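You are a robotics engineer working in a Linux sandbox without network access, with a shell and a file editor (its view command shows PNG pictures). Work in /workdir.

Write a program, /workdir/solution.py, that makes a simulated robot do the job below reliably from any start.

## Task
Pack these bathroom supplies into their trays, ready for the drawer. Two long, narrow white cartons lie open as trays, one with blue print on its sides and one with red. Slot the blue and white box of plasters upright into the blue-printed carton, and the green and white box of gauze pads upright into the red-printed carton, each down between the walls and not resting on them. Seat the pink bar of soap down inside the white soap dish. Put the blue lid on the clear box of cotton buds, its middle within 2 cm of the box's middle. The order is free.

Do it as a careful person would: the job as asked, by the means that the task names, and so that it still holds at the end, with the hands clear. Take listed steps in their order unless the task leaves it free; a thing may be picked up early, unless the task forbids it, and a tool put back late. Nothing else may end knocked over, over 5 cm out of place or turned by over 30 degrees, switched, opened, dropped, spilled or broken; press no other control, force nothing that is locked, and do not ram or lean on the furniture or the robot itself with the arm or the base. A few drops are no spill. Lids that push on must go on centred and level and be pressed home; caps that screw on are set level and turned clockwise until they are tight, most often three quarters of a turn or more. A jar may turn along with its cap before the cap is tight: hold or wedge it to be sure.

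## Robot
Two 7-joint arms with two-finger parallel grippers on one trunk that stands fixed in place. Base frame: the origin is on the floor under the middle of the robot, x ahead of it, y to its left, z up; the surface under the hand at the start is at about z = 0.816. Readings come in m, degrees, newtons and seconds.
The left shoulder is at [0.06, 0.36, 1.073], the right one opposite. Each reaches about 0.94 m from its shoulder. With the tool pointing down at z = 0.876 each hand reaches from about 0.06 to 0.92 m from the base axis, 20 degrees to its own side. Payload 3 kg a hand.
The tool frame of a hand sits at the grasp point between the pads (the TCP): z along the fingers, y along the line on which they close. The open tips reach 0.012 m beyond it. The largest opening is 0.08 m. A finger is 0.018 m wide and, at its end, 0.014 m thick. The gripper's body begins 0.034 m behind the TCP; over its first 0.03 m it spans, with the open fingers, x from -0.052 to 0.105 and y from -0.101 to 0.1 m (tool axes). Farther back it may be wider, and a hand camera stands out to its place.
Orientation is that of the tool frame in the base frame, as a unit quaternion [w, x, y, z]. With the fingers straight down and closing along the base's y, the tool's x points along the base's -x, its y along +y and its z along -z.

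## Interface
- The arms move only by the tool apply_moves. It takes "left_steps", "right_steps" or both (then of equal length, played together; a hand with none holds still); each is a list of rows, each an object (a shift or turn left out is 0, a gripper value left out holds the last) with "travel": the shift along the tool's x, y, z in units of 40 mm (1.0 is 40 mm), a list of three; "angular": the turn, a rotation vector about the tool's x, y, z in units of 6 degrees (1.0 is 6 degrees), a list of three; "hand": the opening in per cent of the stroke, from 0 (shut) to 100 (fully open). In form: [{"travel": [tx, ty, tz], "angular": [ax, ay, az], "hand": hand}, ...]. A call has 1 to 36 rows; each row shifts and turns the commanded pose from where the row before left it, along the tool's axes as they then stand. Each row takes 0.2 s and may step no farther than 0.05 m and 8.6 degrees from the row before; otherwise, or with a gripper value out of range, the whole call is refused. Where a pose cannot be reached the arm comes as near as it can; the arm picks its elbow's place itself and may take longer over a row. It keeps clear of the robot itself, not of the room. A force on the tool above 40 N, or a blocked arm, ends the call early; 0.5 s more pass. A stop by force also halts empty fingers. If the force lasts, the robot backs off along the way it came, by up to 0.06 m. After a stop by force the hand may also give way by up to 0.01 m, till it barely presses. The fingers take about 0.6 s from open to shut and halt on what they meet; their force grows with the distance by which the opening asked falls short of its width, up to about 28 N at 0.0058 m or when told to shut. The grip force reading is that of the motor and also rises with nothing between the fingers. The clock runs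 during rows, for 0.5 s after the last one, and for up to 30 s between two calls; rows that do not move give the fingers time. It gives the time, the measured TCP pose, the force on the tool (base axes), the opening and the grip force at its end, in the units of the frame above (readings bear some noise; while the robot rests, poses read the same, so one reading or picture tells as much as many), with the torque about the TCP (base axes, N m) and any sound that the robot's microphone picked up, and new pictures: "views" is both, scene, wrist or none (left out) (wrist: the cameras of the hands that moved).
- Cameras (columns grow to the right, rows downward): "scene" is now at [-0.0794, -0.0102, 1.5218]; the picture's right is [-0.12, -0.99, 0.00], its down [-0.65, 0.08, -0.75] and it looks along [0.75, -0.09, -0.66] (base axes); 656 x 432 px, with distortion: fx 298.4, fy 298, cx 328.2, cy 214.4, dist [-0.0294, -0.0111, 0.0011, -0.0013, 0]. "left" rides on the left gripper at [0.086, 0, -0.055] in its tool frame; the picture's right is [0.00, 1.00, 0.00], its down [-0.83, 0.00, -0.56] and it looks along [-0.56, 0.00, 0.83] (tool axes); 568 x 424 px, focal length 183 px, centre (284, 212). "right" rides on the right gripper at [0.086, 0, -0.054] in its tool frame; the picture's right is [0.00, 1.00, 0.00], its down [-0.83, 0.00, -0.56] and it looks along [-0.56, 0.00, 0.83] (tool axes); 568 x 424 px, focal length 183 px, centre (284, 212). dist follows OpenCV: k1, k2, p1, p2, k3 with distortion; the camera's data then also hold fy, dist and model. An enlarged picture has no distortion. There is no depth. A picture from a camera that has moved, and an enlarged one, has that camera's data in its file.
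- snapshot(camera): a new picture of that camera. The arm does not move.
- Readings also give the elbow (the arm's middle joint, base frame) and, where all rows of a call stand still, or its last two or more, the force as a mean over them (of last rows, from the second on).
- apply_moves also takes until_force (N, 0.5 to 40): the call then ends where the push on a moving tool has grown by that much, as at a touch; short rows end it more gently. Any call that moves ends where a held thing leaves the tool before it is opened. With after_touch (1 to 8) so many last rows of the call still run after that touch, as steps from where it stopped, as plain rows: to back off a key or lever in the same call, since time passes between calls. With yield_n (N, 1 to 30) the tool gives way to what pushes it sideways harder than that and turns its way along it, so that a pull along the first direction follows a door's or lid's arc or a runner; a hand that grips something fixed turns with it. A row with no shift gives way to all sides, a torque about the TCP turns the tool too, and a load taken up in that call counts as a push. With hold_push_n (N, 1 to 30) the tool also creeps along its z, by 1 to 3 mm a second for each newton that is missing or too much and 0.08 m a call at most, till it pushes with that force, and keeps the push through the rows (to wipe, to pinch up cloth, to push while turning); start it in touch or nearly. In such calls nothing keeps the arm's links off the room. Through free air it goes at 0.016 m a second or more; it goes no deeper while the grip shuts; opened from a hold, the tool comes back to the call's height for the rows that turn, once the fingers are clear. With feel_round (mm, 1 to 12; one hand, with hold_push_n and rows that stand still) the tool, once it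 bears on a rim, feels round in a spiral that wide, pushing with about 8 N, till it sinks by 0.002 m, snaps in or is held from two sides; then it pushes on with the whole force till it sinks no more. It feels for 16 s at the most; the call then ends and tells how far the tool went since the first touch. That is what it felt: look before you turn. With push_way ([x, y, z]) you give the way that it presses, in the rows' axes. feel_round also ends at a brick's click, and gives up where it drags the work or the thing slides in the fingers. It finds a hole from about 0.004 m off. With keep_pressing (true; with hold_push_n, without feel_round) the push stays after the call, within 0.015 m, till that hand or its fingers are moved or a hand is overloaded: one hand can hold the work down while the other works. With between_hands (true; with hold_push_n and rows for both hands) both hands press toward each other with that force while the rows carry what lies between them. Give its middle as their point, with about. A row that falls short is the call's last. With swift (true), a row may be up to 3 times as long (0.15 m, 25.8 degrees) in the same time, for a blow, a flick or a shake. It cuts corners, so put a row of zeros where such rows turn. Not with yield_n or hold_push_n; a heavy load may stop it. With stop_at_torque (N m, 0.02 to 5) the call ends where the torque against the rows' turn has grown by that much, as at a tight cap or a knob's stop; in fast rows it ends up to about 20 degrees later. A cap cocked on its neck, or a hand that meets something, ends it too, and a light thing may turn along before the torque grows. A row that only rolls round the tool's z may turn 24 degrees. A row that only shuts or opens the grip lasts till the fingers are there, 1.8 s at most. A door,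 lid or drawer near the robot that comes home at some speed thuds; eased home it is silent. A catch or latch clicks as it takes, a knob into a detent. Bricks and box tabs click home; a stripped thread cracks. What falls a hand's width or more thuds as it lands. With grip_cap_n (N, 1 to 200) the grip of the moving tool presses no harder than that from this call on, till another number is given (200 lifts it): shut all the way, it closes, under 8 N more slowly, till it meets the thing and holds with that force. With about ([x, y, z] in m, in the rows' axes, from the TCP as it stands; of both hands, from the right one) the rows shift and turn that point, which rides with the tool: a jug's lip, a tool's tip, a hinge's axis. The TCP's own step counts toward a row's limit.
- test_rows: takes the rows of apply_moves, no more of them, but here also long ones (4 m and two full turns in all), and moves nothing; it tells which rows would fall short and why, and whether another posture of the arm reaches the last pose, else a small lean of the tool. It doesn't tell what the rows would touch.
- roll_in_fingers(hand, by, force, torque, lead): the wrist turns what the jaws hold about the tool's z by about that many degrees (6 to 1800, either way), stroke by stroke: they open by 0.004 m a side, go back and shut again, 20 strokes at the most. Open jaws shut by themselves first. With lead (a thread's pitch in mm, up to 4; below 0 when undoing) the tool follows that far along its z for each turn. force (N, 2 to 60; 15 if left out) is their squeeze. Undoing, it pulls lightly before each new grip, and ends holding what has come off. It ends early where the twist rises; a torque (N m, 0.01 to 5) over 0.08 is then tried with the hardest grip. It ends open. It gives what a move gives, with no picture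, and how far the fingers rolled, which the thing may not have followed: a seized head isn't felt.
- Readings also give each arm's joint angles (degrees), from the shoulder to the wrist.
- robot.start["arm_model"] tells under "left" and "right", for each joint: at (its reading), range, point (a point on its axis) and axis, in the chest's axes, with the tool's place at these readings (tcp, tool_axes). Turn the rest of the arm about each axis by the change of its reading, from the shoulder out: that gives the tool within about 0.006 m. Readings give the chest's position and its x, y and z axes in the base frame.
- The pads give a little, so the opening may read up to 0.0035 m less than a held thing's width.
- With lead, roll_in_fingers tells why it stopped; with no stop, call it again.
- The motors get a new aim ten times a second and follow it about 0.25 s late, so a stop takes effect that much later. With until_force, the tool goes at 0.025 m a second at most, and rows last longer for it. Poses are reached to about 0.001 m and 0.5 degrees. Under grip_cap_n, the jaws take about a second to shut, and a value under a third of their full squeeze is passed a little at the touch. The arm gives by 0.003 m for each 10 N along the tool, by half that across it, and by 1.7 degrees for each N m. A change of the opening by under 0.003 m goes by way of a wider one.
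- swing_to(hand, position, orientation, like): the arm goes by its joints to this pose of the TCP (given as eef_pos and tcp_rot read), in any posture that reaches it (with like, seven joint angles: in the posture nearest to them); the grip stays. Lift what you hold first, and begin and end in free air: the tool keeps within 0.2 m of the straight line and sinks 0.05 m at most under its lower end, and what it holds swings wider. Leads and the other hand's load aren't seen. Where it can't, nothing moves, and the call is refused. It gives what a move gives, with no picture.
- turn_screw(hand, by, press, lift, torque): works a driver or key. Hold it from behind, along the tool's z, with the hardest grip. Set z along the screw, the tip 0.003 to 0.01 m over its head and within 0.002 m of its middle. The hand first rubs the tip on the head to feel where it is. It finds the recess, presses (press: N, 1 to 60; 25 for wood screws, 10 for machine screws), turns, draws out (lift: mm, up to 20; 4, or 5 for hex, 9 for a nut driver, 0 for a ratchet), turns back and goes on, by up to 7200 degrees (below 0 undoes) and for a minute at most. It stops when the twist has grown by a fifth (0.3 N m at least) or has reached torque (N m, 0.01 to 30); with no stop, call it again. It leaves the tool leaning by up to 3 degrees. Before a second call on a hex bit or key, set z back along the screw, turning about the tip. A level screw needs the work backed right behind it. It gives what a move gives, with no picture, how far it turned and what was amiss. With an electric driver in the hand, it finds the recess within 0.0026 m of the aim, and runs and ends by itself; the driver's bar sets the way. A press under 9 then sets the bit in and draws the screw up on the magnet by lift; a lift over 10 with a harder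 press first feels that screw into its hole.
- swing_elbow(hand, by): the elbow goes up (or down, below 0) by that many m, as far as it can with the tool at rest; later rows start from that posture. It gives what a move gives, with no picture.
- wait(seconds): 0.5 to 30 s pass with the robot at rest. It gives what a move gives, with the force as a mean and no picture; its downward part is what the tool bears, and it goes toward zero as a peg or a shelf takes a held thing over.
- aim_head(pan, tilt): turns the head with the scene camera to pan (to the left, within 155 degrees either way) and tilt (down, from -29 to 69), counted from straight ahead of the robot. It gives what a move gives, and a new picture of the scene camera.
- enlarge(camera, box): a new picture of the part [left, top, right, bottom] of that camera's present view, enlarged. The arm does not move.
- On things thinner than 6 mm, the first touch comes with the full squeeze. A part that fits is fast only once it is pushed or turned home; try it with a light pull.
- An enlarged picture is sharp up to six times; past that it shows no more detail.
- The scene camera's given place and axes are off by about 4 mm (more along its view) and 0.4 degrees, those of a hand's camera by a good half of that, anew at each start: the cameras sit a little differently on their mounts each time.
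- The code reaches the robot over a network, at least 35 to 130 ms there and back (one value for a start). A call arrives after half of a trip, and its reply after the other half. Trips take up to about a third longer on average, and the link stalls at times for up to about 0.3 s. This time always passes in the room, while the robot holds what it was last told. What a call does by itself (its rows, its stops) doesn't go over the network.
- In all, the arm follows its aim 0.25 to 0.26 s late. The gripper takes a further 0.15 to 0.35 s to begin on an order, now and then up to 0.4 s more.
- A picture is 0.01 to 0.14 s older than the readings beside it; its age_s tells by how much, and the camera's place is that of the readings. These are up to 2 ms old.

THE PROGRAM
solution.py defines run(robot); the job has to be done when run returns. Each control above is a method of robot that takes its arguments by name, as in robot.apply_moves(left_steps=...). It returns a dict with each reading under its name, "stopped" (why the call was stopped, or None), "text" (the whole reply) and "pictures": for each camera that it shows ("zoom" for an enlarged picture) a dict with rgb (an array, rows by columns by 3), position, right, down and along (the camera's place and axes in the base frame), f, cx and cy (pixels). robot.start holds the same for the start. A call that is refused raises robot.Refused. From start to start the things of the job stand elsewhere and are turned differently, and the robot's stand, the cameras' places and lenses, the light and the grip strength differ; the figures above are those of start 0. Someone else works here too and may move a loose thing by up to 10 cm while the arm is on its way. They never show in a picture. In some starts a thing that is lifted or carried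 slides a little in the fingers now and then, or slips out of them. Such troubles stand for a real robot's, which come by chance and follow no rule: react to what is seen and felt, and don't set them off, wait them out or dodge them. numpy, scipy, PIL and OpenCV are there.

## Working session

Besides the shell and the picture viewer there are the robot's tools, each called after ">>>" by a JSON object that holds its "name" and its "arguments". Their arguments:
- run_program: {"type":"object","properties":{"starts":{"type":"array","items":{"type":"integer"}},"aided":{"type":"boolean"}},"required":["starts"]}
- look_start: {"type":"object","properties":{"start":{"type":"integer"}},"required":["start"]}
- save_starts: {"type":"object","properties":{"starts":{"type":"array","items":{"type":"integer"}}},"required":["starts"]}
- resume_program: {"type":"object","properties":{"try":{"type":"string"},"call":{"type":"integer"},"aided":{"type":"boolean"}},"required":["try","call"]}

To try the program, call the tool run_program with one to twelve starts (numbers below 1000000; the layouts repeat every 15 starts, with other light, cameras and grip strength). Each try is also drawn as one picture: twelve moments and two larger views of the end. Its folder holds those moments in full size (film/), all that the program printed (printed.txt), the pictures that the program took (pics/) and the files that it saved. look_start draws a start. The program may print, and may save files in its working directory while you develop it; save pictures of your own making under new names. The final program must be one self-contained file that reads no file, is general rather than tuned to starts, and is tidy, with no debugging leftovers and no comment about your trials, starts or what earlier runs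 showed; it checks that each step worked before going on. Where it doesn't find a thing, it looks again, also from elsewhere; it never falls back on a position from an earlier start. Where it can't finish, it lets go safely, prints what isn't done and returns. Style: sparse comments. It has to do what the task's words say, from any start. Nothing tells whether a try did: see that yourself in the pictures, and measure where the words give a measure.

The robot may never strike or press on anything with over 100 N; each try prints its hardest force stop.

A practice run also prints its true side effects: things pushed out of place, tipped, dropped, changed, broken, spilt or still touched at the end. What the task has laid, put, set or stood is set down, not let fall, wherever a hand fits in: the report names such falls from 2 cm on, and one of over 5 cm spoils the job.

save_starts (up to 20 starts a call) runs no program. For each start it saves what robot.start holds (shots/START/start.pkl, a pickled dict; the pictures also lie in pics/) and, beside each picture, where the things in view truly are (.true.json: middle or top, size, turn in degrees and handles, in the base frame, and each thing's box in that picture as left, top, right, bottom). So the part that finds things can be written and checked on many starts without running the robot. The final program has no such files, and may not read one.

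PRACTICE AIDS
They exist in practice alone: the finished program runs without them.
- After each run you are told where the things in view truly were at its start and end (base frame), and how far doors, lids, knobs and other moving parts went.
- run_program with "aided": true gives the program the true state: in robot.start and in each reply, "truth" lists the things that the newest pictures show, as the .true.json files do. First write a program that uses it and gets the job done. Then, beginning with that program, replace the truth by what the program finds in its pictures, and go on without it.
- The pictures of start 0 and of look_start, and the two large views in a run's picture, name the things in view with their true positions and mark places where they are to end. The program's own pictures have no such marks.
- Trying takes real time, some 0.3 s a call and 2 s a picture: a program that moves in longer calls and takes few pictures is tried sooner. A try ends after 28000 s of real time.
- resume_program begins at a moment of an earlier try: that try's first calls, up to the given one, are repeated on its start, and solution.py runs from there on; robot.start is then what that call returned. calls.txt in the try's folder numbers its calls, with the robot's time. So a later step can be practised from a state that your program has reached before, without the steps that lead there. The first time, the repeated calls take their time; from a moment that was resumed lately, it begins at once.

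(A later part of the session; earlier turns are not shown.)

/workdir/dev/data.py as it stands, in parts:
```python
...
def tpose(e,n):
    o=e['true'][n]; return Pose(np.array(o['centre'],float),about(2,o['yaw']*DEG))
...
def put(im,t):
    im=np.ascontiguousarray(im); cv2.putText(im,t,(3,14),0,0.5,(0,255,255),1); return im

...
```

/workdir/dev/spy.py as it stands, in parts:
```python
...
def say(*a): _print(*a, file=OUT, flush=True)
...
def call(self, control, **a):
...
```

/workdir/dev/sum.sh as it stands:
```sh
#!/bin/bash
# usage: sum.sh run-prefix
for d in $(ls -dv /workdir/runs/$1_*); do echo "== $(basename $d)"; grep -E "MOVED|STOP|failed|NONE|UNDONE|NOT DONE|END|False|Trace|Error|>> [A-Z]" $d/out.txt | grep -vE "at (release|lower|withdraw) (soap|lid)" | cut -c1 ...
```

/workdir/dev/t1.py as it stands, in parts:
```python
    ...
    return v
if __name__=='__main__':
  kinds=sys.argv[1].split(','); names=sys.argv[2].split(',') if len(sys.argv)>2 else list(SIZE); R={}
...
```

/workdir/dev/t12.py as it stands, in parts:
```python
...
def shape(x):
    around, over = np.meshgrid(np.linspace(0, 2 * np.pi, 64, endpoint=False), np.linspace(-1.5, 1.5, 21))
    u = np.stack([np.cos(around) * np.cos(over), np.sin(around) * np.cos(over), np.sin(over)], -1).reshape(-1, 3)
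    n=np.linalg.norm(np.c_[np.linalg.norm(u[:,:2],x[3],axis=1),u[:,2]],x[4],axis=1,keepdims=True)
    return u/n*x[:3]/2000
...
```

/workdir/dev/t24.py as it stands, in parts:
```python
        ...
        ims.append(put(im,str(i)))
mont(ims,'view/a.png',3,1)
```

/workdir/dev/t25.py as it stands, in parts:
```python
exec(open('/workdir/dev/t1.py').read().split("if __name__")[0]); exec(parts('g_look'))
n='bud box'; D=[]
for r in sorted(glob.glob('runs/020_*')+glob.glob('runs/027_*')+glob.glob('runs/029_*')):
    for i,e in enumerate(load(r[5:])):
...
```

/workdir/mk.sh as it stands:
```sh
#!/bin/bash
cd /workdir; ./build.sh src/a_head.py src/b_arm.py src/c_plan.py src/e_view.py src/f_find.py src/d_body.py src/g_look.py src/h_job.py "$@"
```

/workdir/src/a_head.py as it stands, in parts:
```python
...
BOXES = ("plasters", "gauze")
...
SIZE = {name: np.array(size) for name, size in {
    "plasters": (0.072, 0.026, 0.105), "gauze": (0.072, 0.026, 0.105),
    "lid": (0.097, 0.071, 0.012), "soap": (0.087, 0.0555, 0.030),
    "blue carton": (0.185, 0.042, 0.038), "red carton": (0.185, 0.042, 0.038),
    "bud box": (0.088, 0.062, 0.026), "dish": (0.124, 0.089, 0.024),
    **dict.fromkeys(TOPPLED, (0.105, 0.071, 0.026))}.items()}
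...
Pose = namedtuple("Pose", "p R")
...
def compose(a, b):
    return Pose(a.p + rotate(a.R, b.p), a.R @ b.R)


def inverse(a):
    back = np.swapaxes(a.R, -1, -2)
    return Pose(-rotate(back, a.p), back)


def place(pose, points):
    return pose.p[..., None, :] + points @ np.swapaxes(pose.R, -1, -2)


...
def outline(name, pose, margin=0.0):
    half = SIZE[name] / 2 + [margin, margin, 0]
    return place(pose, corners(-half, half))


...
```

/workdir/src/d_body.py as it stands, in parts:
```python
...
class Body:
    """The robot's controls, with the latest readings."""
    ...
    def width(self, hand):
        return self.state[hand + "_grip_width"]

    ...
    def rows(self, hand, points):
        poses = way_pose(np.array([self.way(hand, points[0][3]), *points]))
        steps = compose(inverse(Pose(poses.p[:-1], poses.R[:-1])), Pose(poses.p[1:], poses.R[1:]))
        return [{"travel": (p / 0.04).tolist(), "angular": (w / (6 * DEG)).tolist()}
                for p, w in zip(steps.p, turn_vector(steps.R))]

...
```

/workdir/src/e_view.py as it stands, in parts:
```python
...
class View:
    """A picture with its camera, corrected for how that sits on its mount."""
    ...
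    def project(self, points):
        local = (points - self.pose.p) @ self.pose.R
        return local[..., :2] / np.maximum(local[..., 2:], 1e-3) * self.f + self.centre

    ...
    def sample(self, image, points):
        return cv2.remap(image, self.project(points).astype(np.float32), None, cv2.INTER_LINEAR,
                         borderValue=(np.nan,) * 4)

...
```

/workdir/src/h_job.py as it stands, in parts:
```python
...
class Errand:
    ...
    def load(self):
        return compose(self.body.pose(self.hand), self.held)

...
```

```bash
cd /workdir && grep -vE "check_ho|track #" runs/030_start12/out.txt | cut -c1-190
```

```text
   MOVED plasters [0.46, 0.1, 0.847] -151.0 -> [0.421, -0.019, 0.871] -91.0 0 at  538.2
   MOVED soap [0.803, -0.2, 0.831] 6.0 -> [0.73, -0.253, 0.842] -4.0 22 at  538.2
  plan #0 c1 PLAN soap right cost 7.6 gap 24 grasp [-16.5   9.2  -1.3] tilt [-4.3 -1.7] creep [0. 0.] 
  track failed #1 call 5: it is not where it was ['0.00/1.00']
  pick failed #1 call 5: it is not where it was ['0.00/1.00']
>> The soap: it is not where it was.
  inspect #2 c11 soap NONE  best 0.12 | 0.03/1.00 0.04/1.00
  inspect #5 c17 soap [ 730. -253.  842.] err [0.3 0.2 0.3] 0.1 tilt 23/22 best 0.76 | 0.76/1.00 0.51/1.00
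  inspect #6 c19 dish [ 821. -280.  828.] err [ 0.4 -0.6  0.4] 0.3 tilt 0/0 best 0.78 | 0.31/0.99 0.28/1.00
  verify #6 c19 soap UNDONE t 570.4 
  plan #6 c19 PLAN soap right cost 8.6 gap 24 grasp [ 24.6  -4.  -19.4] tilt [-14.   3.] creep [0. 0.] 
  pick #9 c29 w 0.0541 t 592.6 0.67/0.56
  lower #13 c37 True miss [2.  1.2 1.5] 
   MOVED soap [0.827, -0.273, 0.862] -19.0 -> [0.825, -0.278, 0.84] -19.0 0 at release soap 607.0
  inspect #15 c46 soap [ 826. -278.  840.] err [1.3 0.6 0.4] -0.9 tilt 0/0 best 0.74 | 0.66/1.00 0.65/1.00
  inspect #16 c48 dish [ 821. -281.  828.] err [-0.  -0.2  0.4] -0.2 tilt 0/0 best 0.94 | 0.42/0.80 0.46/0.74
  verify #16 c48 soap DONE t 625.4 
  plan #16 c48 PLAN plasters NONE 
  plan #16 c48 PLAN face-up plasters DRAG left cost 0.9 gap 47 [-23.2  64.3] way [108.5  -0.6  -1.1] 
  track failed #17 call 53: it is not where it was ['0.05/0.93']
  drag failed #17 call 53: it is not where it was ['0.05/0.93']
>> The face-up plasters: it is not where it was.
  inspect #18 c59 face-up plasters NONE  best 0.13 | 0.12/1.00 0.13/1.00
  inspect #21 c66 plasters [421. -19. 872.] err [-0.5  0.4  0.9] -0.4 tilt 0/0 best 0.87 | 0.86/1.00 0.85/1.00
  inspect #22 c68 blue carton [421. -20. 835.] err [-0.4  1.1  0.4] 0.0 tilt 0/0 best 0.86 | 0.54/0.55 0.61/0.54
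  verify #22 c68 plasters DONE t 683.4 
  inspect #24 c72 soap [ 826. -278.  840.] err [1.2 0.5 0.4] -1.0 tilt 0/0 best 0.74 | 0.66/1.00 0.65/1.00
  inspect #25 c74 dish [ 821. -281.  828.] err [-0.1 -0.1  0.4] 0.0 tilt 0/0 best 0.94 | 0.42/0.81 0.43/0.73
  verify #25 c74 soap DONE t 691.0 
  inspect #33 c85 lid [ 318. -159.  840.] err [-0.6  0.2  0.4] 0.7 tilt 0/0 best 0.84 | 0.82/1.00 0.81/1.00
  verify #33 c85 lid DONE t 702.1 
  inspect #35 c89 gauze [ 424. -284.  872.] err [-0.6  0.5  0.9] 0.5 tilt 0/0 best 0.85 | 0.83/1.00 0.83/1.00
  inspect #36 c91 red carton [ 423. -283.  835.] err [-1.4  0.7  0.4] -0.5 tilt 0/0 best 0.70 | 0.33/0.75 0.52/0.55
  verify #36 c91 gauze DONE t 714.3 
>> {'soap', 'plasters', 'lid', 'gauze'}
END t 714.3 cpu 45 pics 37 calls 91
```

```bash
cd /workdir && cat > dev/drop.py <<'E'

# ---- dev only: let things go in mid carry
DROPPED = set(); STAGE = {}; DR = np.random.default_rng()
WHICH = ('soap', 'lid', 'gauze', 'plasters')
_call2 = Body.call
def call2(self, control, **a):
    key = next((k for k in a if k.endswith('_steps')), None)
    if control == 'apply_moves' and ERR and ERR[0].name in WHICH and ERR[0].name not in DROPPED and any(f.function == 'carry' for f in _inspect.stack(0)):
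        n = ERR[0].name; STAGE[n] = STAGE.get(n, 0) + 1
        if STAGE[n] >= 2:
            DROPPED.add(n); rows = a[key]; k = int(DR.integers(0, max(len(rows) - 4, 1)))
            rows[k]['hand'] = min(100, (self.width(ERR[0].hand) + 0.012) / 0.0008); rows = rows[:k + 5]
            r = _call2(self, control, **{key: rows + [{}] * 3}); self.call('apply_moves', **{key: [{'hand': 0}]}) if n == 'lid' else 0
            say('   DROP', n, 'row', k, 'of', len(a[key]), self.state[ERR[0].hand + '_eef_pos'])
            return dict(r, stopped='the held thing left the tool (dev)')
    return _call2(self, control, **a)
Body.call = call2
E
sed -i 's/grep -E "MOVED/grep -E "DROP|DRAG|drag #|inspect.*(toppled|face)|MOVED/; s/| grep -vE "at (release|lower|withdraw) (soap|lid)"/| grep -vE "at (release|lower|withdraw) (soap|lid)|left the tool|pick failed"/' dev/sum.sh; ./mk.sh dev/spy.py dev/drop.py
```

```text
1660 solution.py
```

>>> {"name": "run_program", "arguments": {"starts": [15,16,17,27], "aided": true}}

```text
start 15: the program ran to its end; ended at 1012 s after 461 calls; force stops 0; side effects: none; picture: runs/031_start15/film.png
truly, at the start (base frame, m): box of plasters middle [0.396, 0.207, 0.868], turned 69.0 degrees; toothpaste box top [0.47, 0.08, 0.819], turned -90.0 degrees; box of gauze pads middle [0.378, 0.081, 0.868], turned -14.0 degrees; toothpaste box top [0.47, -0.2, 0.819], turned -90.0 degrees; bar of soap middle [0.676, -0.086, 0.831], turned -107.0 degrees; soap dish top [0.824, -0.117, 0.826], turned -63.0 degrees; cotton bud box lid middle [0.325, -0.273, 0.822], turned -90.0 degrees; cotton bud box middle [0.36, -0.08, 0.829], turned -90.0 degrees; toothpaste box middle [0.47, -0.2, 0.835], turned -90.0 degrees; hairbrush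 middle [0.596, -0.36, 0.836], turned -96.0 degrees; electric toothbrush middle [0.75, -0.23, 0.923], turned -90.0 degrees; comb middle [0.59, -0.1, 0.818], turned -83.0 degrees; tumbler middle [0.78, 0.23, 0.862], turned -90.0 degrees; toothbrush middle [0.65, 0.16, 0.824], turned -86.0 degrees; toothbrush middle [0.58, 0.15, 0.824], turned -95.0 degrees; cotton bud middle [0.383, -0.08, 0.822], turned -90.0 degrees
truly, at the end (base frame, m): box of plasters middle [0.472, 0.08, 0.871], turned -90.0 degrees; toothpaste box top [0.471, 0.08, 0.819], turned -89.0 degrees; box of gauze pads middle [0.471, -0.2, 0.871], turned -90.0 degrees; toothpaste box top [0.47, -0.2, 0.819], turned -90.0 degrees; bar of soap middle [0.727, -0.066, 0.831], turned -103.0 degrees; soap dish top [0.825, -0.118, 0.826], turned -65.0 degrees; cotton bud box lid middle [0.359, -0.077, 0.84], turned 92.0 degrees; cotton bud box middle [0.361, -0.078, 0.829], turned -88.0 degrees
truly, parts that move: hair dryer switch slides from 0 (shut) to 16 (open) mm: 0 at the start, 0 to 0 on the way, 0 at the end; top supply drawer slides from 0 (shut) to 400 (open) mm: 0 at the start, 0 to 0 on the way, 0 at the end; toothbrush button slides from 0 (shut) to 2 (open) mm: -0 at the start, -0 to -0 on the way, -0 at the end
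The soap: the right hand did not arrive (the held thing left the tool (dev)).
The soap: a finger met something on the way down.
The soap: a finger met something on the way down.
The soap: a finger met something on the way down.
The soap: a finger met something on the way down.
The soap: a finger met something on the way down.
The soap: a finger met something on the way down.
The lid: the left hand did not arrive (the held thing left the tool (dev)).
The gauze: the right hand did not arrive (the held thing left the tool (dev)).
The plasters: the left hand did not arrive (the held thing left the tool (dev)).
The plasters: it has shifted in the fingers.
soap -> dish: NOT DONE
lid -> bud box: done
gauze -> red carton: done
plasters -> blue carton: done

start 16: the program ran to its end; ended at 1038 s after 450 calls; force stops 0; side effects: none; picture: runs/031_start16/film.png
truly, at the start (base frame, m): box of plasters middle [0.423, 0.169, 0.868], turned 42.0 degrees; toothpaste box top [0.52, -0.02, 0.819], turned -90.0 degrees; box of gauze pads middle [0.428, -0.017, 0.868], turned 146.0 degrees; toothpaste box top [0.52, -0.3, 0.819], turned -90.0 degrees; bar of soap middle [0.754, -0.221, 0.831], turned 160.0 degrees; soap dish top [0.891, -0.189, 0.826], turned 4.0 degrees; cotton bud box lid middle [0.408, -0.505, 0.822], turned -90.0 degrees; cotton bud box middle [0.431, -0.167, 0.829], turned -69.0 degrees; toothpaste box middle [0.52, -0.3, 0.835], turned -90.0 degrees; cotton bud middle [0.411, -0.173, 0.822], turned -68.0 degrees; cotton bud middle [0.417, -0.172, 0.822], turned -68.0 degrees; cotton bud middle [0.424, -0.172, 0.822], turned -68.0 degrees; cotton bud middle [0.428, -0.166, 0.822], turned -68.0 degrees; cotton bud middle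 [0.435, -0.165, 0.822], turned -68.0 degrees; cotton bud middle [0.441, -0.164, 0.822], turned -68.0 degrees; cotton bud middle [0.446, -0.159, 0.822], turned -68.0 degrees
truly, at the end (base frame, m): box of plasters middle [0.564, 0.026, 0.854], turned 90.0 degrees; toothpaste box top [0.52, -0.02, 0.819], turned -90.0 degrees; box of gauze pads middle [0.519, -0.298, 0.871], turned 90.0 degrees; toothpaste box top [0.52, -0.3, 0.819], turned -90.0 degrees; bar of soap middle [0.892, -0.196, 0.84], turned 179.0 degrees; soap dish top [0.891, -0.189, 0.826], turned 4.0 degrees; cotton bud box lid middle [0.429, -0.165, 0.84], turned -69.0 degrees; cotton bud box middle [0.429, -0.166, 0.829], turned -69.0 degrees
truly, parts that move: top supply drawer slides from 0 (shut) to 400 (open) mm: 0 at the start, 0 to 0 on the way, 0 at the end; toothbrush button slides from 0 (shut) to 2 (open) mm: -0 at the start, -0 to -0 on the way, -0 at the end; top toiletry drawer slides from 0 (shut) to 400 (open) mm: 0 at the start, 0 to 0 on the way, 0 at the end
The soap: the right hand did not arrive (the held thing left the tool (dev)).
The soap: it slipped from the fingers.
The lid: the right hand did not arrive (the held thing left the tool (dev)).
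The gauze: the right hand did not arrive (the held thing left the tool (dev)).
The toppled gauze: the left hand did not arrive (stopped in row 7 (left hand): the held thing left the tool; the commanded pose is now the measured one).
The plasters: the left hand did not arrive (the held thing left the tool (dev)).
The face-up plasters: it is not where it was.
The face-up plasters: it is not where it was.
The face-up plasters: it is not where it was.
The face-up plasters: it is not where it was.
The face-up plasters: it is not where it was.
The face-up plasters: the fingers did not meet it.
soap -> dish: done
lid -> bud box: done
gauze -> red carton: done
plasters -> blue carton: NOT DONE

start 17: the program ran to its end; ended at 725 s after 356 calls; force stops 0; side effects: none; picture: runs/031_start17/film.png
truly, at the start (base frame, m): box of plasters middle [0.373, 0.126, 0.868], turned -129.0 degrees; toothpaste box top [0.462, -0.039, 0.819], turned 102.0 degrees; box of gauze pads middle [0.345, -0.013, 0.868], turned -160.0 degrees; toothpaste box top [0.47, -0.3, 0.819], turned -90.0 degrees; bar of soap middle [0.68, -0.24, 0.831], turned 78.0 degrees; soap dish top [0.848, -0.206, 0.826], turned 146.0 degrees; cotton bud box lid middle [0.451, -0.461, 0.822], turned -90.0 degrees; cotton bud box middle [0.36, -0.18, 0.829], turned -90.0 degrees; toothpaste box middle [0.462, -0.039, 0.835], turned 102.0 degrees; toothbrush middle [0.58, 0.05, 0.824], turned -95.0 degrees; toothpaste box middle [0.47, -0.3, 0.835], turned -90.0 degrees; cotton bud middle [0.377, -0.179, 0.822], turned -90.0 degrees; cotton bud middle [0.383, -0.18, 0.822], turned -90.0 degrees; cotton bud middle [0.358, -0.179, 0.822], turned -90.0 degrees; cotton bud middle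 [0.364, -0.18, 0.822], turned -90.0 degrees; cotton bud middle [0.371, -0.182, 0.822], turned -90.0 degrees
truly, at the end (base frame, m): box of plasters middle [0.465, -0.04, 0.871], turned -78.0 degrees; toothpaste box top [0.463, -0.039, 0.819], turned 102.0 degrees; box of gauze pads middle [0.47, -0.299, 0.871], turned 90.0 degrees; toothpaste box top [0.47, -0.3, 0.819], turned -90.0 degrees; bar of soap middle [0.849, -0.205, 0.84], turned 144.0 degrees; soap dish top [0.848, -0.206, 0.826], turned 146.0 degrees; cotton bud box lid middle [0.362, -0.176, 0.84], turned 90.0 degrees; cotton bud box middle [0.363, -0.174, 0.829], turned -90.0 degrees; hairbrush middle [0.596, -0.46, 0.836], turned -96.0 degrees
truly, parts that move: hair dryer switch slides from 0 (shut) to 16 (open) mm: 0 at the start, 0 to 0 on the way, 0 at the end; top supply drawer slides from 0 (shut) to 400 (open) mm: 0 at the start, 0 to 0 on the way, 0 at the end; toothbrush button slides from 0 (shut) to 2 (open) mm: -0 at the start, -0 to -0 on the way, -0 at the end
The soap: the right hand did not arrive (the held thing left the tool (dev)).
The lid: the right hand did not arrive (the held thing left the tool (dev)).
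The gauze: the right hand did not arrive (the held thing left the tool (dev)).
The plasters: the left hand did not arrive (the held thing left the tool (dev)).
soap -> dish: done
lid -> bud box: done
gauze -> red carton: done
plasters -> blue carton: done

start 27: the program ran to its end; ended at 1189 s after 477 calls; force stops 0; side effects: none; picture: runs/031_start27/film.png
truly, at the start (base frame, m): box of plasters middle [0.328, 0.178, 0.868], turned -176.0 degrees; toothpaste box top [0.42, -0.02, 0.819], turned -90.0 degrees; box of gauze pads middle [0.307, -0.013, 0.868], turned -60.0 degrees; toothpaste box top [0.422, -0.284, 0.819], turned -97.0 degrees; bar of soap middle [0.833, -0.114, 0.831], turned 75.0 degrees; soap dish top [0.821, -0.281, 0.826], turned 160.0 degrees; cotton bud box lid middle [0.343, -0.486, 0.822], turned -90.0 degrees; cotton bud box middle [0.321, -0.161, 0.829], turned -168.0 degrees; toothpaste box middle [0.422, -0.284, 0.835], turned -97.0 degrees; hairbrush middle [0.546, -0.46, 0.836], turned -96.0 degrees; electric toothbrush middle [0.7, -0.33, 0.923], turned -90.0 degrees; comb middle [0.54, -0.2, 0.818], turned -83.0 degrees; cotton bud middle [0.326, -0.184, 0.822], turned -168.0 degrees; toothbrush middle [0.6, 0.06, 0.824], turned -86.0 degrees; cotton bud middle [0.326, -0.177, 0.822], turned -168.0 degrees; tumbler middle [0.73, 0.13, 0.862], turned -90.0 degrees
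truly, at the end (base frame, m): box of plasters middle [0.327, 0.141, 0.852], turned 40.0 degrees; toothpaste box top [0.42, -0.02, 0.819], turned -90.0 degrees; box of gauze pads middle [0.422, -0.28, 0.871], turned -97.0 degrees; toothpaste box top [0.422, -0.284, 0.819], turned -97.0 degrees; bar of soap middle [0.794, -0.195, 0.831], turned 30.0 degrees; soap dish top [0.821, -0.281, 0.826], turned 160.0 degrees; cotton bud box lid middle [0.323, -0.158, 0.84], turned 12.0 degrees; cotton bud box middle [0.323, -0.159, 0.829], turned -168.0 degrees; hairbrush middle [0.546, -0.46, 0.836], turned -96.0 degrees
truly, parts that move: hair dryer switch slides from 0 (shut) to 16 (open) mm: 0 at the start, 0 to 0 on the way, 0 at the end; toothbrush button slides from 0 (shut) to 2 (open) mm: -0 at the start, -0 to -0 on the way, -0 at the end; top supply drawer slides from 0 (shut) to 400 (open) mm: 0 at the start, 0 to 0 on the way, 0 at the end; top toiletry drawer slides from 0 (shut) to 400 (open) mm: 0 at the start, 0 to 0 on the way, 0 at the end
The soap: the right hand did not arrive (the held thing left the tool (dev)).
The soap: a finger met something on the way down.
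The soap: a finger met something on the way down.
The lid: it is not where it was.
The lid: the left hand did not arrive (the held thing left the tool (dev)).
The gauze: the left hand did not arrive (the held thing left the tool (dev)).
The soap: a finger met something on the way down.
The soap: a finger met something on the way down.
The soap: a finger met something on the way down.
The soap: a finger met something on the way down.
The plasters: the right hand did not arrive (the held thing left the tool (dev)).
The face-up plasters: it is not where it was.
The face-up plasters: it is not where it was.
The face-up plasters: it is not where it was.
The face-up plasters: it is not where it was.
The face-up plasters: it is not where it was.
The face-up plasters: it is not where it was.
soap -> dish: NOT DONE
lid -> bud box: done
gauze -> red carton: done
plasters -> blue carton: NOT DONE
```

```bash
cd /workdir; dev/sum.sh 031
```

```text
== 031_start15
   DROP soap row 4 of 15 [0.7812, -0.0896, 0.9134]
  verify #47 c97 soap UNDONE t 170.4 
>> The soap: a finger met something on the way down.
  verify #52 c114 soap UNDONE t 206.6 
>> The soap: a finger met something on the way down.
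  verify #57 c131 soap UNDONE t 245.4 
>> The soap: a finger met something on the way down.
  verify #62 c148 soap UNDONE t 285.7 
>> The soap: a finger met something on the way down.
  verify #67 c165 soap UNDONE t 324.0 
>> The soap: a finger met something on the way down.
  verify #72 c182 soap UNDONE t 364.6 
>> The soap: a finger met something on the way down.
  verify #77 c199 soap UNDONE t 404.0 
   DROP lid row 3 of 15 [0.3479, -0.1569, 0.8837]
  inspect #84 c224 lid NONE  best 0.58 | 0.45/0.69 0.37/0.95
  verify #88 c232 lid UNDONE t 468.4 
   DROP gauze row 2 of 16 [0.4537, -0.0852, 0.9701]
  inspect #104 c284 gauze NONE  best 0.42 | 0.28/1.00 0.25/1.00
  inspect #107 c290 toppled gauze [407. -42. 854.] err [-0.2  0.7  0.6] -1.4 tilt 63/63 best 0.91 | 0.91/1.00 0.74/1.00
  verify #107 c290 gauze UNDONE t 609.2 
   MOVED gauze [0.377, 0.085, 0.87] -156.0 -> [0.379, 0.08, 0.869] -156.0 0 at release toppled gauze 648.1
  inspect #114 c315 toppled gauze NONE  best 0.27 | 0.25/1.00 0.25/1.00
  verify #118 c324 gauze UNDONE t 680.0 
  lower #125 c343 False miss [-1.2 -0.3 36. ] 
  lower #127 c348 False miss [ 0.2 -0.7 36. ] 
   DROP plasters row 6 of 14 [0.472, 0.0795, 0.9835]
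  verify #140 c390 plasters UNDONE t 832.1 
  check_hold failed #146 call 406: it has shifted in the fingers ['0.09/0.87', '0.11/0.87']
>> The plasters: it has shifted in the fingers.
   MOVED plasters [0.396, 0.205, 0.871] 68.0 -> [0.395, 0.202, 0.868] 68.0 0 at release plasters 887.6
  verify #149 c420 plasters UNDONE t 912.5 
>> soap -> dish: NOT DONE
END t 1012.0 cpu 289 pics 165 calls 461
== 031_start16
   DROP soap row 0 of 13 [0.8014, -0.1968, 0.9101]
  verify #47 c97 soap UNDONE t 168.1 
  lower failed #54 call 115: it slipped from the fingers []
>> The soap: it slipped from the fingers.
   DROP lid row 10 of 23 [0.4287, -0.2539, 0.8823]
  inspect #63 c148 lid NONE  best 0.10 | 0.09/1.00 0.10/1.00
  verify #67 c156 lid UNDONE t 270.5 
   DROP gauze row 0 of 19 [0.4886, -0.095, 0.9648]
  inspect #82 c205 gauze NONE  best 0.26 | 0.04/1.00 0.21/1.00
  inspect #85 c211 toppled gauze [402. -48. 828.] err [ 0.6  1.2 -0.6] -0.3 tilt 90/90 best 0.93 | 0.93/1.00 0.92/1.00
  verify #85 c211 gauze UNDONE t 380.4 
  inspect #91 c233 toppled gauze [391. -49. 828.] err [ 0.9  0.7 -0.6] -0.4 tilt 90/90 best 0.93 | 0.93/1.00 0.93/1.00
  verify #91 c233 gauze UNDONE t 432.9 
  inspect #98 c258 toppled gauze NONE  best 0.30 | 0.30/1.00 0.29/1.00
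  verify #102 c266 gauze UNDONE t 513.8 
   DROP plasters row 5 of 12 [0.5202, -0.0213, 0.9538]
  inspect #119 c319 plasters NONE  best 0.38 | 0.32/0.98 0.25/1.00
  inspect #122 c325 face-down plasters NONE  best 0.69 | 0.64/1.00 0.53/1.00
  inspect #124 c329 face-down plasters NONE  best 0.60 | 0.59/1.00 0.56/1.00
  inspect #126 c333 face-down plasters NONE  best 0.60 | 0.58/1.00 0.56/1.00
  inspect #128 c337 face-up plasters NONE  best 0.45 | 0.45/1.00 0.44/1.00
  inspect #136 c348 face-up plasters NONE  best 0.58 | 0.00/0.00 0.52/1.00
  inspect #138 c352 face-down plasters NONE  best 0.59 | 0.51/1.00 0.55/1.00
  inspect #140 c356 face-up plasters [667.  60. 837.] err [-59.   62.5  68.5] 66.5 tilt 83/121 best 0.66 | 0.00/0.00 0.51/1.00
  verify #140 c356 plasters UNDONE t 701.9 
  plan #140 c356 PLAN plasters NONE 
  plan #140 c356 PLAN face-up plasters DRAG right cost 8.7 gap 43 [-80.  76.] way [-123.7    0.5    0. ] 
  track failed #141 call 360: it is not where it was ['0.65/1.00']
  drag failed #141 call 360: it is not where it was ['0.65/1.00']
>> The face-up plasters: it is not where it was.
  inspect #143 c368 face-up plasters [666.  60. 838.] err [-63.1  57.8  67.2] 65.4 tilt 84/121 best 0.67 | 0.00/0.00 0.50/1.00
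  verify #143 c368 plasters UNDONE t 750.0 
  plan #143 c368 PLAN plasters NONE 
  plan #143 c368 PLAN face-up plasters DRAG right cost 8.7 gap 42 [-79.4  73.5] way [-129.4    0.7   -0.1] 
  track failed #144 call 372: it is not where it was ['0.65/1.00']
  drag failed #144 call 372: it is not where it was ['0.65/1.00']
>> The face-up plasters: it is not where it was.
  inspect #146 c380 face-up plasters [659.  54. 850.] err [-43.7  57.4  67.5] 70.2 tilt 81/121 best 0.67 | 0.00/0.00 0.51/1.00
  verify #146 c380 plasters UNDONE t 802.1 
  plan #146 c380 PLAN plasters NONE 
  plan #146 c380 PLAN face-up plasters DRAG left cost 7.7 gap 39 [-75.9  75.5] way [116.1   0.2   0.8] 
  track failed #147 call 385: it is not where it was ['0.67/1.00']
  drag failed #147 call 385: it is not where it was ['0.67/1.00']
>> The face-up plasters: it is not where it was.
  inspect #149 c393 face-up plasters [664.  63. 840.] err [-67.7  51.8  66.1] 55.4 tilt 75/121 best 0.66 | 0.00/0.00 0.51/1.00
  verify #149 c393 plasters UNDONE t 855.9 
  plan #149 c393 PLAN plasters NONE 
  plan #149 c393 PLAN face-up plasters DRAG left cost 8.5 gap 40 [-77.5  69.7] way [87.4 -1.1 -0.7] 
  track failed #150 call 398: it is not where it was ['0.66/0.97']
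  drag failed #150 call 398: it is not where it was ['0.66/0.97']
>> The face-up plasters: it is not where it was.
  inspect #152 c406 face-up plasters [665.  62. 839.] err [-66.1  53.5  67.7] 61.4 tilt 82/121 best 0.66 | 0.00/0.00 0.50/1.00
  verify #152 c406 plasters UNDONE t 910.3 
  plan #152 c406 PLAN plasters NONE 
  plan #152 c406 PLAN face-up plasters DRAG left cost 9.6 gap 36 [-78.9 -21.5] way [141.3  -0.6   0.9] 
  track failed #153 call 411: it is not where it was ['0.00/0.00']
  drag failed #153 call 411: it is not where it was ['0.00/0.00']
>> The face-up plasters: it is not where it was.
  inspect #155 c419 face-up plasters [667.  65. 834.] err [-70.2  59.3  62.9] 58.8 tilt 78/121 best 0.67 | 0.56/1.00 0.50/1.00
  verify #155 c419 plasters UNDONE t 963.1 
  plan #155 c419 PLAN plasters NONE 
  plan #155 c419 PLAN face-up plasters DRAG right cost 8.9 gap 38 [-80.   68.7] way [-120.1   -0.6   -1.2] 
  drag failed #156 call 425: the fingers did not meet it []
>> The face-up plasters: the fingers did not meet it.
  inspect #158 c433 face-up plasters [665.  61. 839.] err [-64.2  54.6  68. ] 63.1 tilt 83/121 best 0.68 | 0.00/0.00 0.51/1.00
  verify #158 c433 plasters UNDONE t 1013.0 
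>> plasters -> blue carton: NOT DONE
END t 1037.5 cpu 384 pics 167 calls 450
== 031_start17
   DROP soap row 5 of 18 [0.7682, -0.1918, 0.9102]
  inspect #45 c93 soap NONE  best 0.12 | 0.08/1.00 0.06/1.00
  verify #49 c101 soap UNDONE t 172.4 
   DROP lid row 19 of 32 [0.371, -0.2034, 0.8863]
  inspect #67 c156 bud box NONE  best 0.57 | 0.52/1.00 0.44/1.00
  verify #69 c160 lid UNDONE t 283.1 
   DROP gauze row 1 of 17 [0.441, -0.1549, 0.9673]
  inspect #84 c210 gauze NONE  best 0.25 | 0.21/1.00 0.23/1.00
  inspect #87 c216 toppled gauze [382. -97. 848.] err [-0.8  1.  -0.6] 0.5 tilt 81/81 best 0.88 | 0.83/1.00 0.74/1.00
  verify #87 c216 gauze UNDONE t 398.7 
   MOVED gauze [0.381, -0.096, 0.848] -63.0 -> [0.385, -0.095, 0.847] -68.0 83 at pick toppled gauze 431.9
   MOVED gauze [0.345, -0.042, 0.872] 82.0 -> [0.345, -0.04, 0.869] 82.0 0 at release toppled gauze 450.9
  inspect #94 c241 toppled gauze NONE  best 0.31 | 0.22/1.00 0.31/1.00
  verify #98 c249 gauze UNDONE t 484.0 
   DROP plasters row 1 of 13 [0.4413, 0.028, 0.955]
  inspect #114 c300 plasters NONE  best 0.31 | 0.27/1.00 0.24/1.00
  verify #118 c310 plasters UNDONE t 630.5 
END t 725.0 cpu 200 pics 137 calls 356
== 031_start27
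   DROP soap row 9 of 23 [0.8145, -0.2236, 0.9147]
  verify #47 c97 soap UNDONE t 171.7 
>> The soap: a finger met something on the way down.
  verify #52 c114 soap UNDONE t 206.5 
>> The soap: a finger met something on the way down.
  verify #57 c131 soap UNDONE t 246.6 
  plan #57 c131 PLAN soap NONE 
   MOVED lid [0.343, -0.486, 0.822] -90.0 -> [0.323, -0.402, 0.822] -90.0 0 at pick lid 272.5
  track failed #59 call 137: it is not where it was ['0.03/0.95']
>> The lid: it is not where it was.
  inspect #61 c145 lid NONE  best 0.45 | 0.37/0.64 0.31/1.00
  verify #65 c153 lid UNDONE t 297.5 
  plan #65 c153 PLAN soap NONE 
   DROP lid row 2 of 21 [0.324, -0.3267, 0.8841]
  verify #73 c180 lid UNDONE t 365.9 
  plan #73 c180 PLAN soap NONE 
   DROP gauze row 5 of 17 [0.4037, -0.2082, 0.9567]
  inspect #80 c204 gauze NONE  best 0.84 | 0.48/0.92 0.37/1.00
  verify #84 c212 gauze UNDONE t 463.0 
>> The soap: a finger met something on the way down.
  verify #89 c229 soap UNDONE t 506.2 
>> The soap: a finger met something on the way down.
  verify #94 c246 soap UNDONE t 544.0 
  plan #94 c246 PLAN soap NONE 
>> The soap: a finger met something on the way down.
  verify #109 c292 soap UNDONE t 663.7 
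>> The soap: a finger met something on the way down.
  verify #114 c309 soap UNDONE t 698.0 
   DROP plasters row 2 of 14 [0.4001, 0.0295, 0.956]
  inspect #120 c330 plasters NONE  best 0.29 | 0.29/1.00 0.26/1.00
  inspect #123 c336 face-down plasters NONE  best 0.68 | 0.62/1.00 0.53/1.00
  inspect #125 c341 face-down plasters NONE  best 0.66 | 0.66/1.00 0.59/1.00
  inspect #127 c346 face-down plasters NONE  best 0.69 | 0.69/1.00 0.61/1.00
  inspect #135 c357 face-down plasters NONE  best 0.66 | 0.64/1.00 0.61/1.00
  inspect #137 c362 face-up plasters [568.  79. 839.] err [-101.7  136.6  181.7] 70.3 tilt 45/90 best 0.68 | 0.68/1.00 0.51/1.00
  verify #137 c362 plasters UNDONE t 829.9 
  track failed #138 call 366: it is not where it was ['0.55/1.00']
>> The face-up plasters: it is not where it was.
  inspect #140 c374 face-up plasters [569.  75. 847.] err [-38.3 128.6 211.8] 80.2 tilt 61/90 best 0.69 | 0.00/0.00 0.51/1.00
  verify #140 c374 plasters UNDONE t 883.8 
  plan #140 c374 PLAN plasters NONE 
  plan #149 c402 PLAN plasters NONE 
  plan #149 c402 PLAN face-up plasters DRAG right cost 10.7 gap 50 [ 23.3 -44.1] way [-138.4   -0.8    0. ] 
  track failed #150 call 406: it is not where it was ['0.00/0.00']
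  drag failed #150 call 406: it is not where it was ['0.00/0.00']
>> The face-up plasters: it is not where it was.
  inspect #152 c414 face-up plasters [567.  73. 852.] err [-38.8 129.5 210. ] 78.1 tilt 57/90 best 0.69 | 0.69/1.00 0.50/1.00
  verify #152 c414 plasters UNDONE t 1011.5 
  track failed #153 call 418: it is not where it was ['0.61/1.00']
>> The face-up plasters: it is not where it was.
  inspect #155 c426 face-up plasters [569.  80. 843.] err [-73.9 129.1 200.4] 70.9 tilt 46/90 best 0.68 | 0.68/1.00 0.51/1.00
  verify #155 c426 plasters UNDONE t 1046.1 
  track failed #156 call 431: it is not where it was ['0.59/1.00']
>> The face-up plasters: it is not where it was.
  inspect #158 c439 face-up plasters [571.  68. 842.] err [-16.8 142.  210.6] 88.8 tilt 66/90 best 0.70 | 0.00/0.00 0.50/1.00
  verify #158 c439 plasters UNDONE t 1084.9 
  plan #158 c439 PLAN plasters NONE 
  plan #158 c439 PLAN face-up plasters DRAG right cost 10.3 gap 41 [ 15.1 -49.7] way [-119.5   -0.7    1.1] 
  track failed #159 call 444: it is not where it was ['0.00/0.00']
  drag failed #159 call 444: it is not where it was ['0.00/0.00']
>> The face-up plasters: it is not where it was.
  inspect #161 c452 face-up plasters [569.  75. 849.] err [-34.4 124.5 214.7] 79.4 tilt 60/90 best 0.68 | 0.00/0.00 0.51/1.00
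  verify #161 c452 plasters UNDONE t 1129.2 
  track failed #162 call 457: it is not where it was ['0.62/0.98']
>> The face-up plasters: it is not where it was.
  inspect #164 c465 face-up plasters [568.  73. 850.] err [-41.6 131.  208.9] 77.8 tilt 56/90 best 0.68 | 0.68/1.00 0.51/1.00
  verify #164 c465 plasters UNDONE t 1167.9 
>> soap -> dish: NOT DONE
>> plasters -> blue carton: NOT DONE
END t 1189.3 cpu 461 pics 170 calls 477
```

```bash
cd /workdir && cat > dev/t26.py <<'E'
exec(open('/workdir/dev/t1.py').read().split("if __name__")[0])
best={}
for r in sorted(glob.glob('runs/029_*')+glob.glob('runs/027_*')+glob.glob('runs/020_*')):
    for i,e in enumerate(load(r[5:])):
        k,_,n=e['tag'].partition(' ')
        if k not in('track','pick','survey','inspect'): continue
        for b in BOXES:
            if b not in e['true'] or e['true'][b].get('tilt',0)>1 or (k!='survey' and n!=b) or abs(e['true'][b]['centre'][2]-0.868)>0.001: continue
            t=tpose(e,b); v=View(e['pic'],e['fix']); eye=compose(inverse(t),v.pose).p
            if b in e['things']: t=Pose(*e['things'][b])
            u=v.project(outline(b,t))
            if u.min()<0 or (u>v.seen.shape[::-1]).any(): continue
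            for ax in (0,1):
                s=np.sign(eye[ax]); d=eye-np.eye(3)[ax]*s*SIZE[b][ax]/2; f=s*d[ax]/np.linalg.norm(d); q=f*f*v.f/np.linalg.norm(d)*(f>0)
                best.setdefault((b,ax,s),[]).append((q,r,i,v,t))
ims=[]
for (b,ax,s),c in sorted(best.items()):
    for q,r,i,v,t in sorted(c,key=lambda x:-x[0])[:2 if ax==0 else 1]:
        w=0.02 if ax==0 else 0.04
        a,z=np.meshgrid(np.arange(-w,w,0.00025),np.arange(0.06,-0.06,-0.00025))
        P=np.insert(np.stack([a,z],-1),ax,s*(0.035 if ax==0 else 0.013),-1)
        im=v.sample(v.rgb,place(t,P.reshape(-1,3)).reshape(P.shape))[...,::-1].copy()
        im=np.clip(im*(220/np.percentile(im,90)),0,255).astype(np.uint8)
        for k in range(0,im.shape[0],40): cv2.line(im,(0,k),(8,k),(0,0,255))
        for k in range(0,im.shape[1],40): cv2.line(im,(k,472),(k,480),(0,0,255))
        ims.append(put(im,f'{b[:2]} {"xy"[ax]}{int(s):+}'))
cv2.imwrite('view/a.png',np.concatenate([np.concatenate(ims[:6],1),np.concatenate(ims[6:],1)]))
E
python3 dev/t26.py
```

```text
(no output)
```

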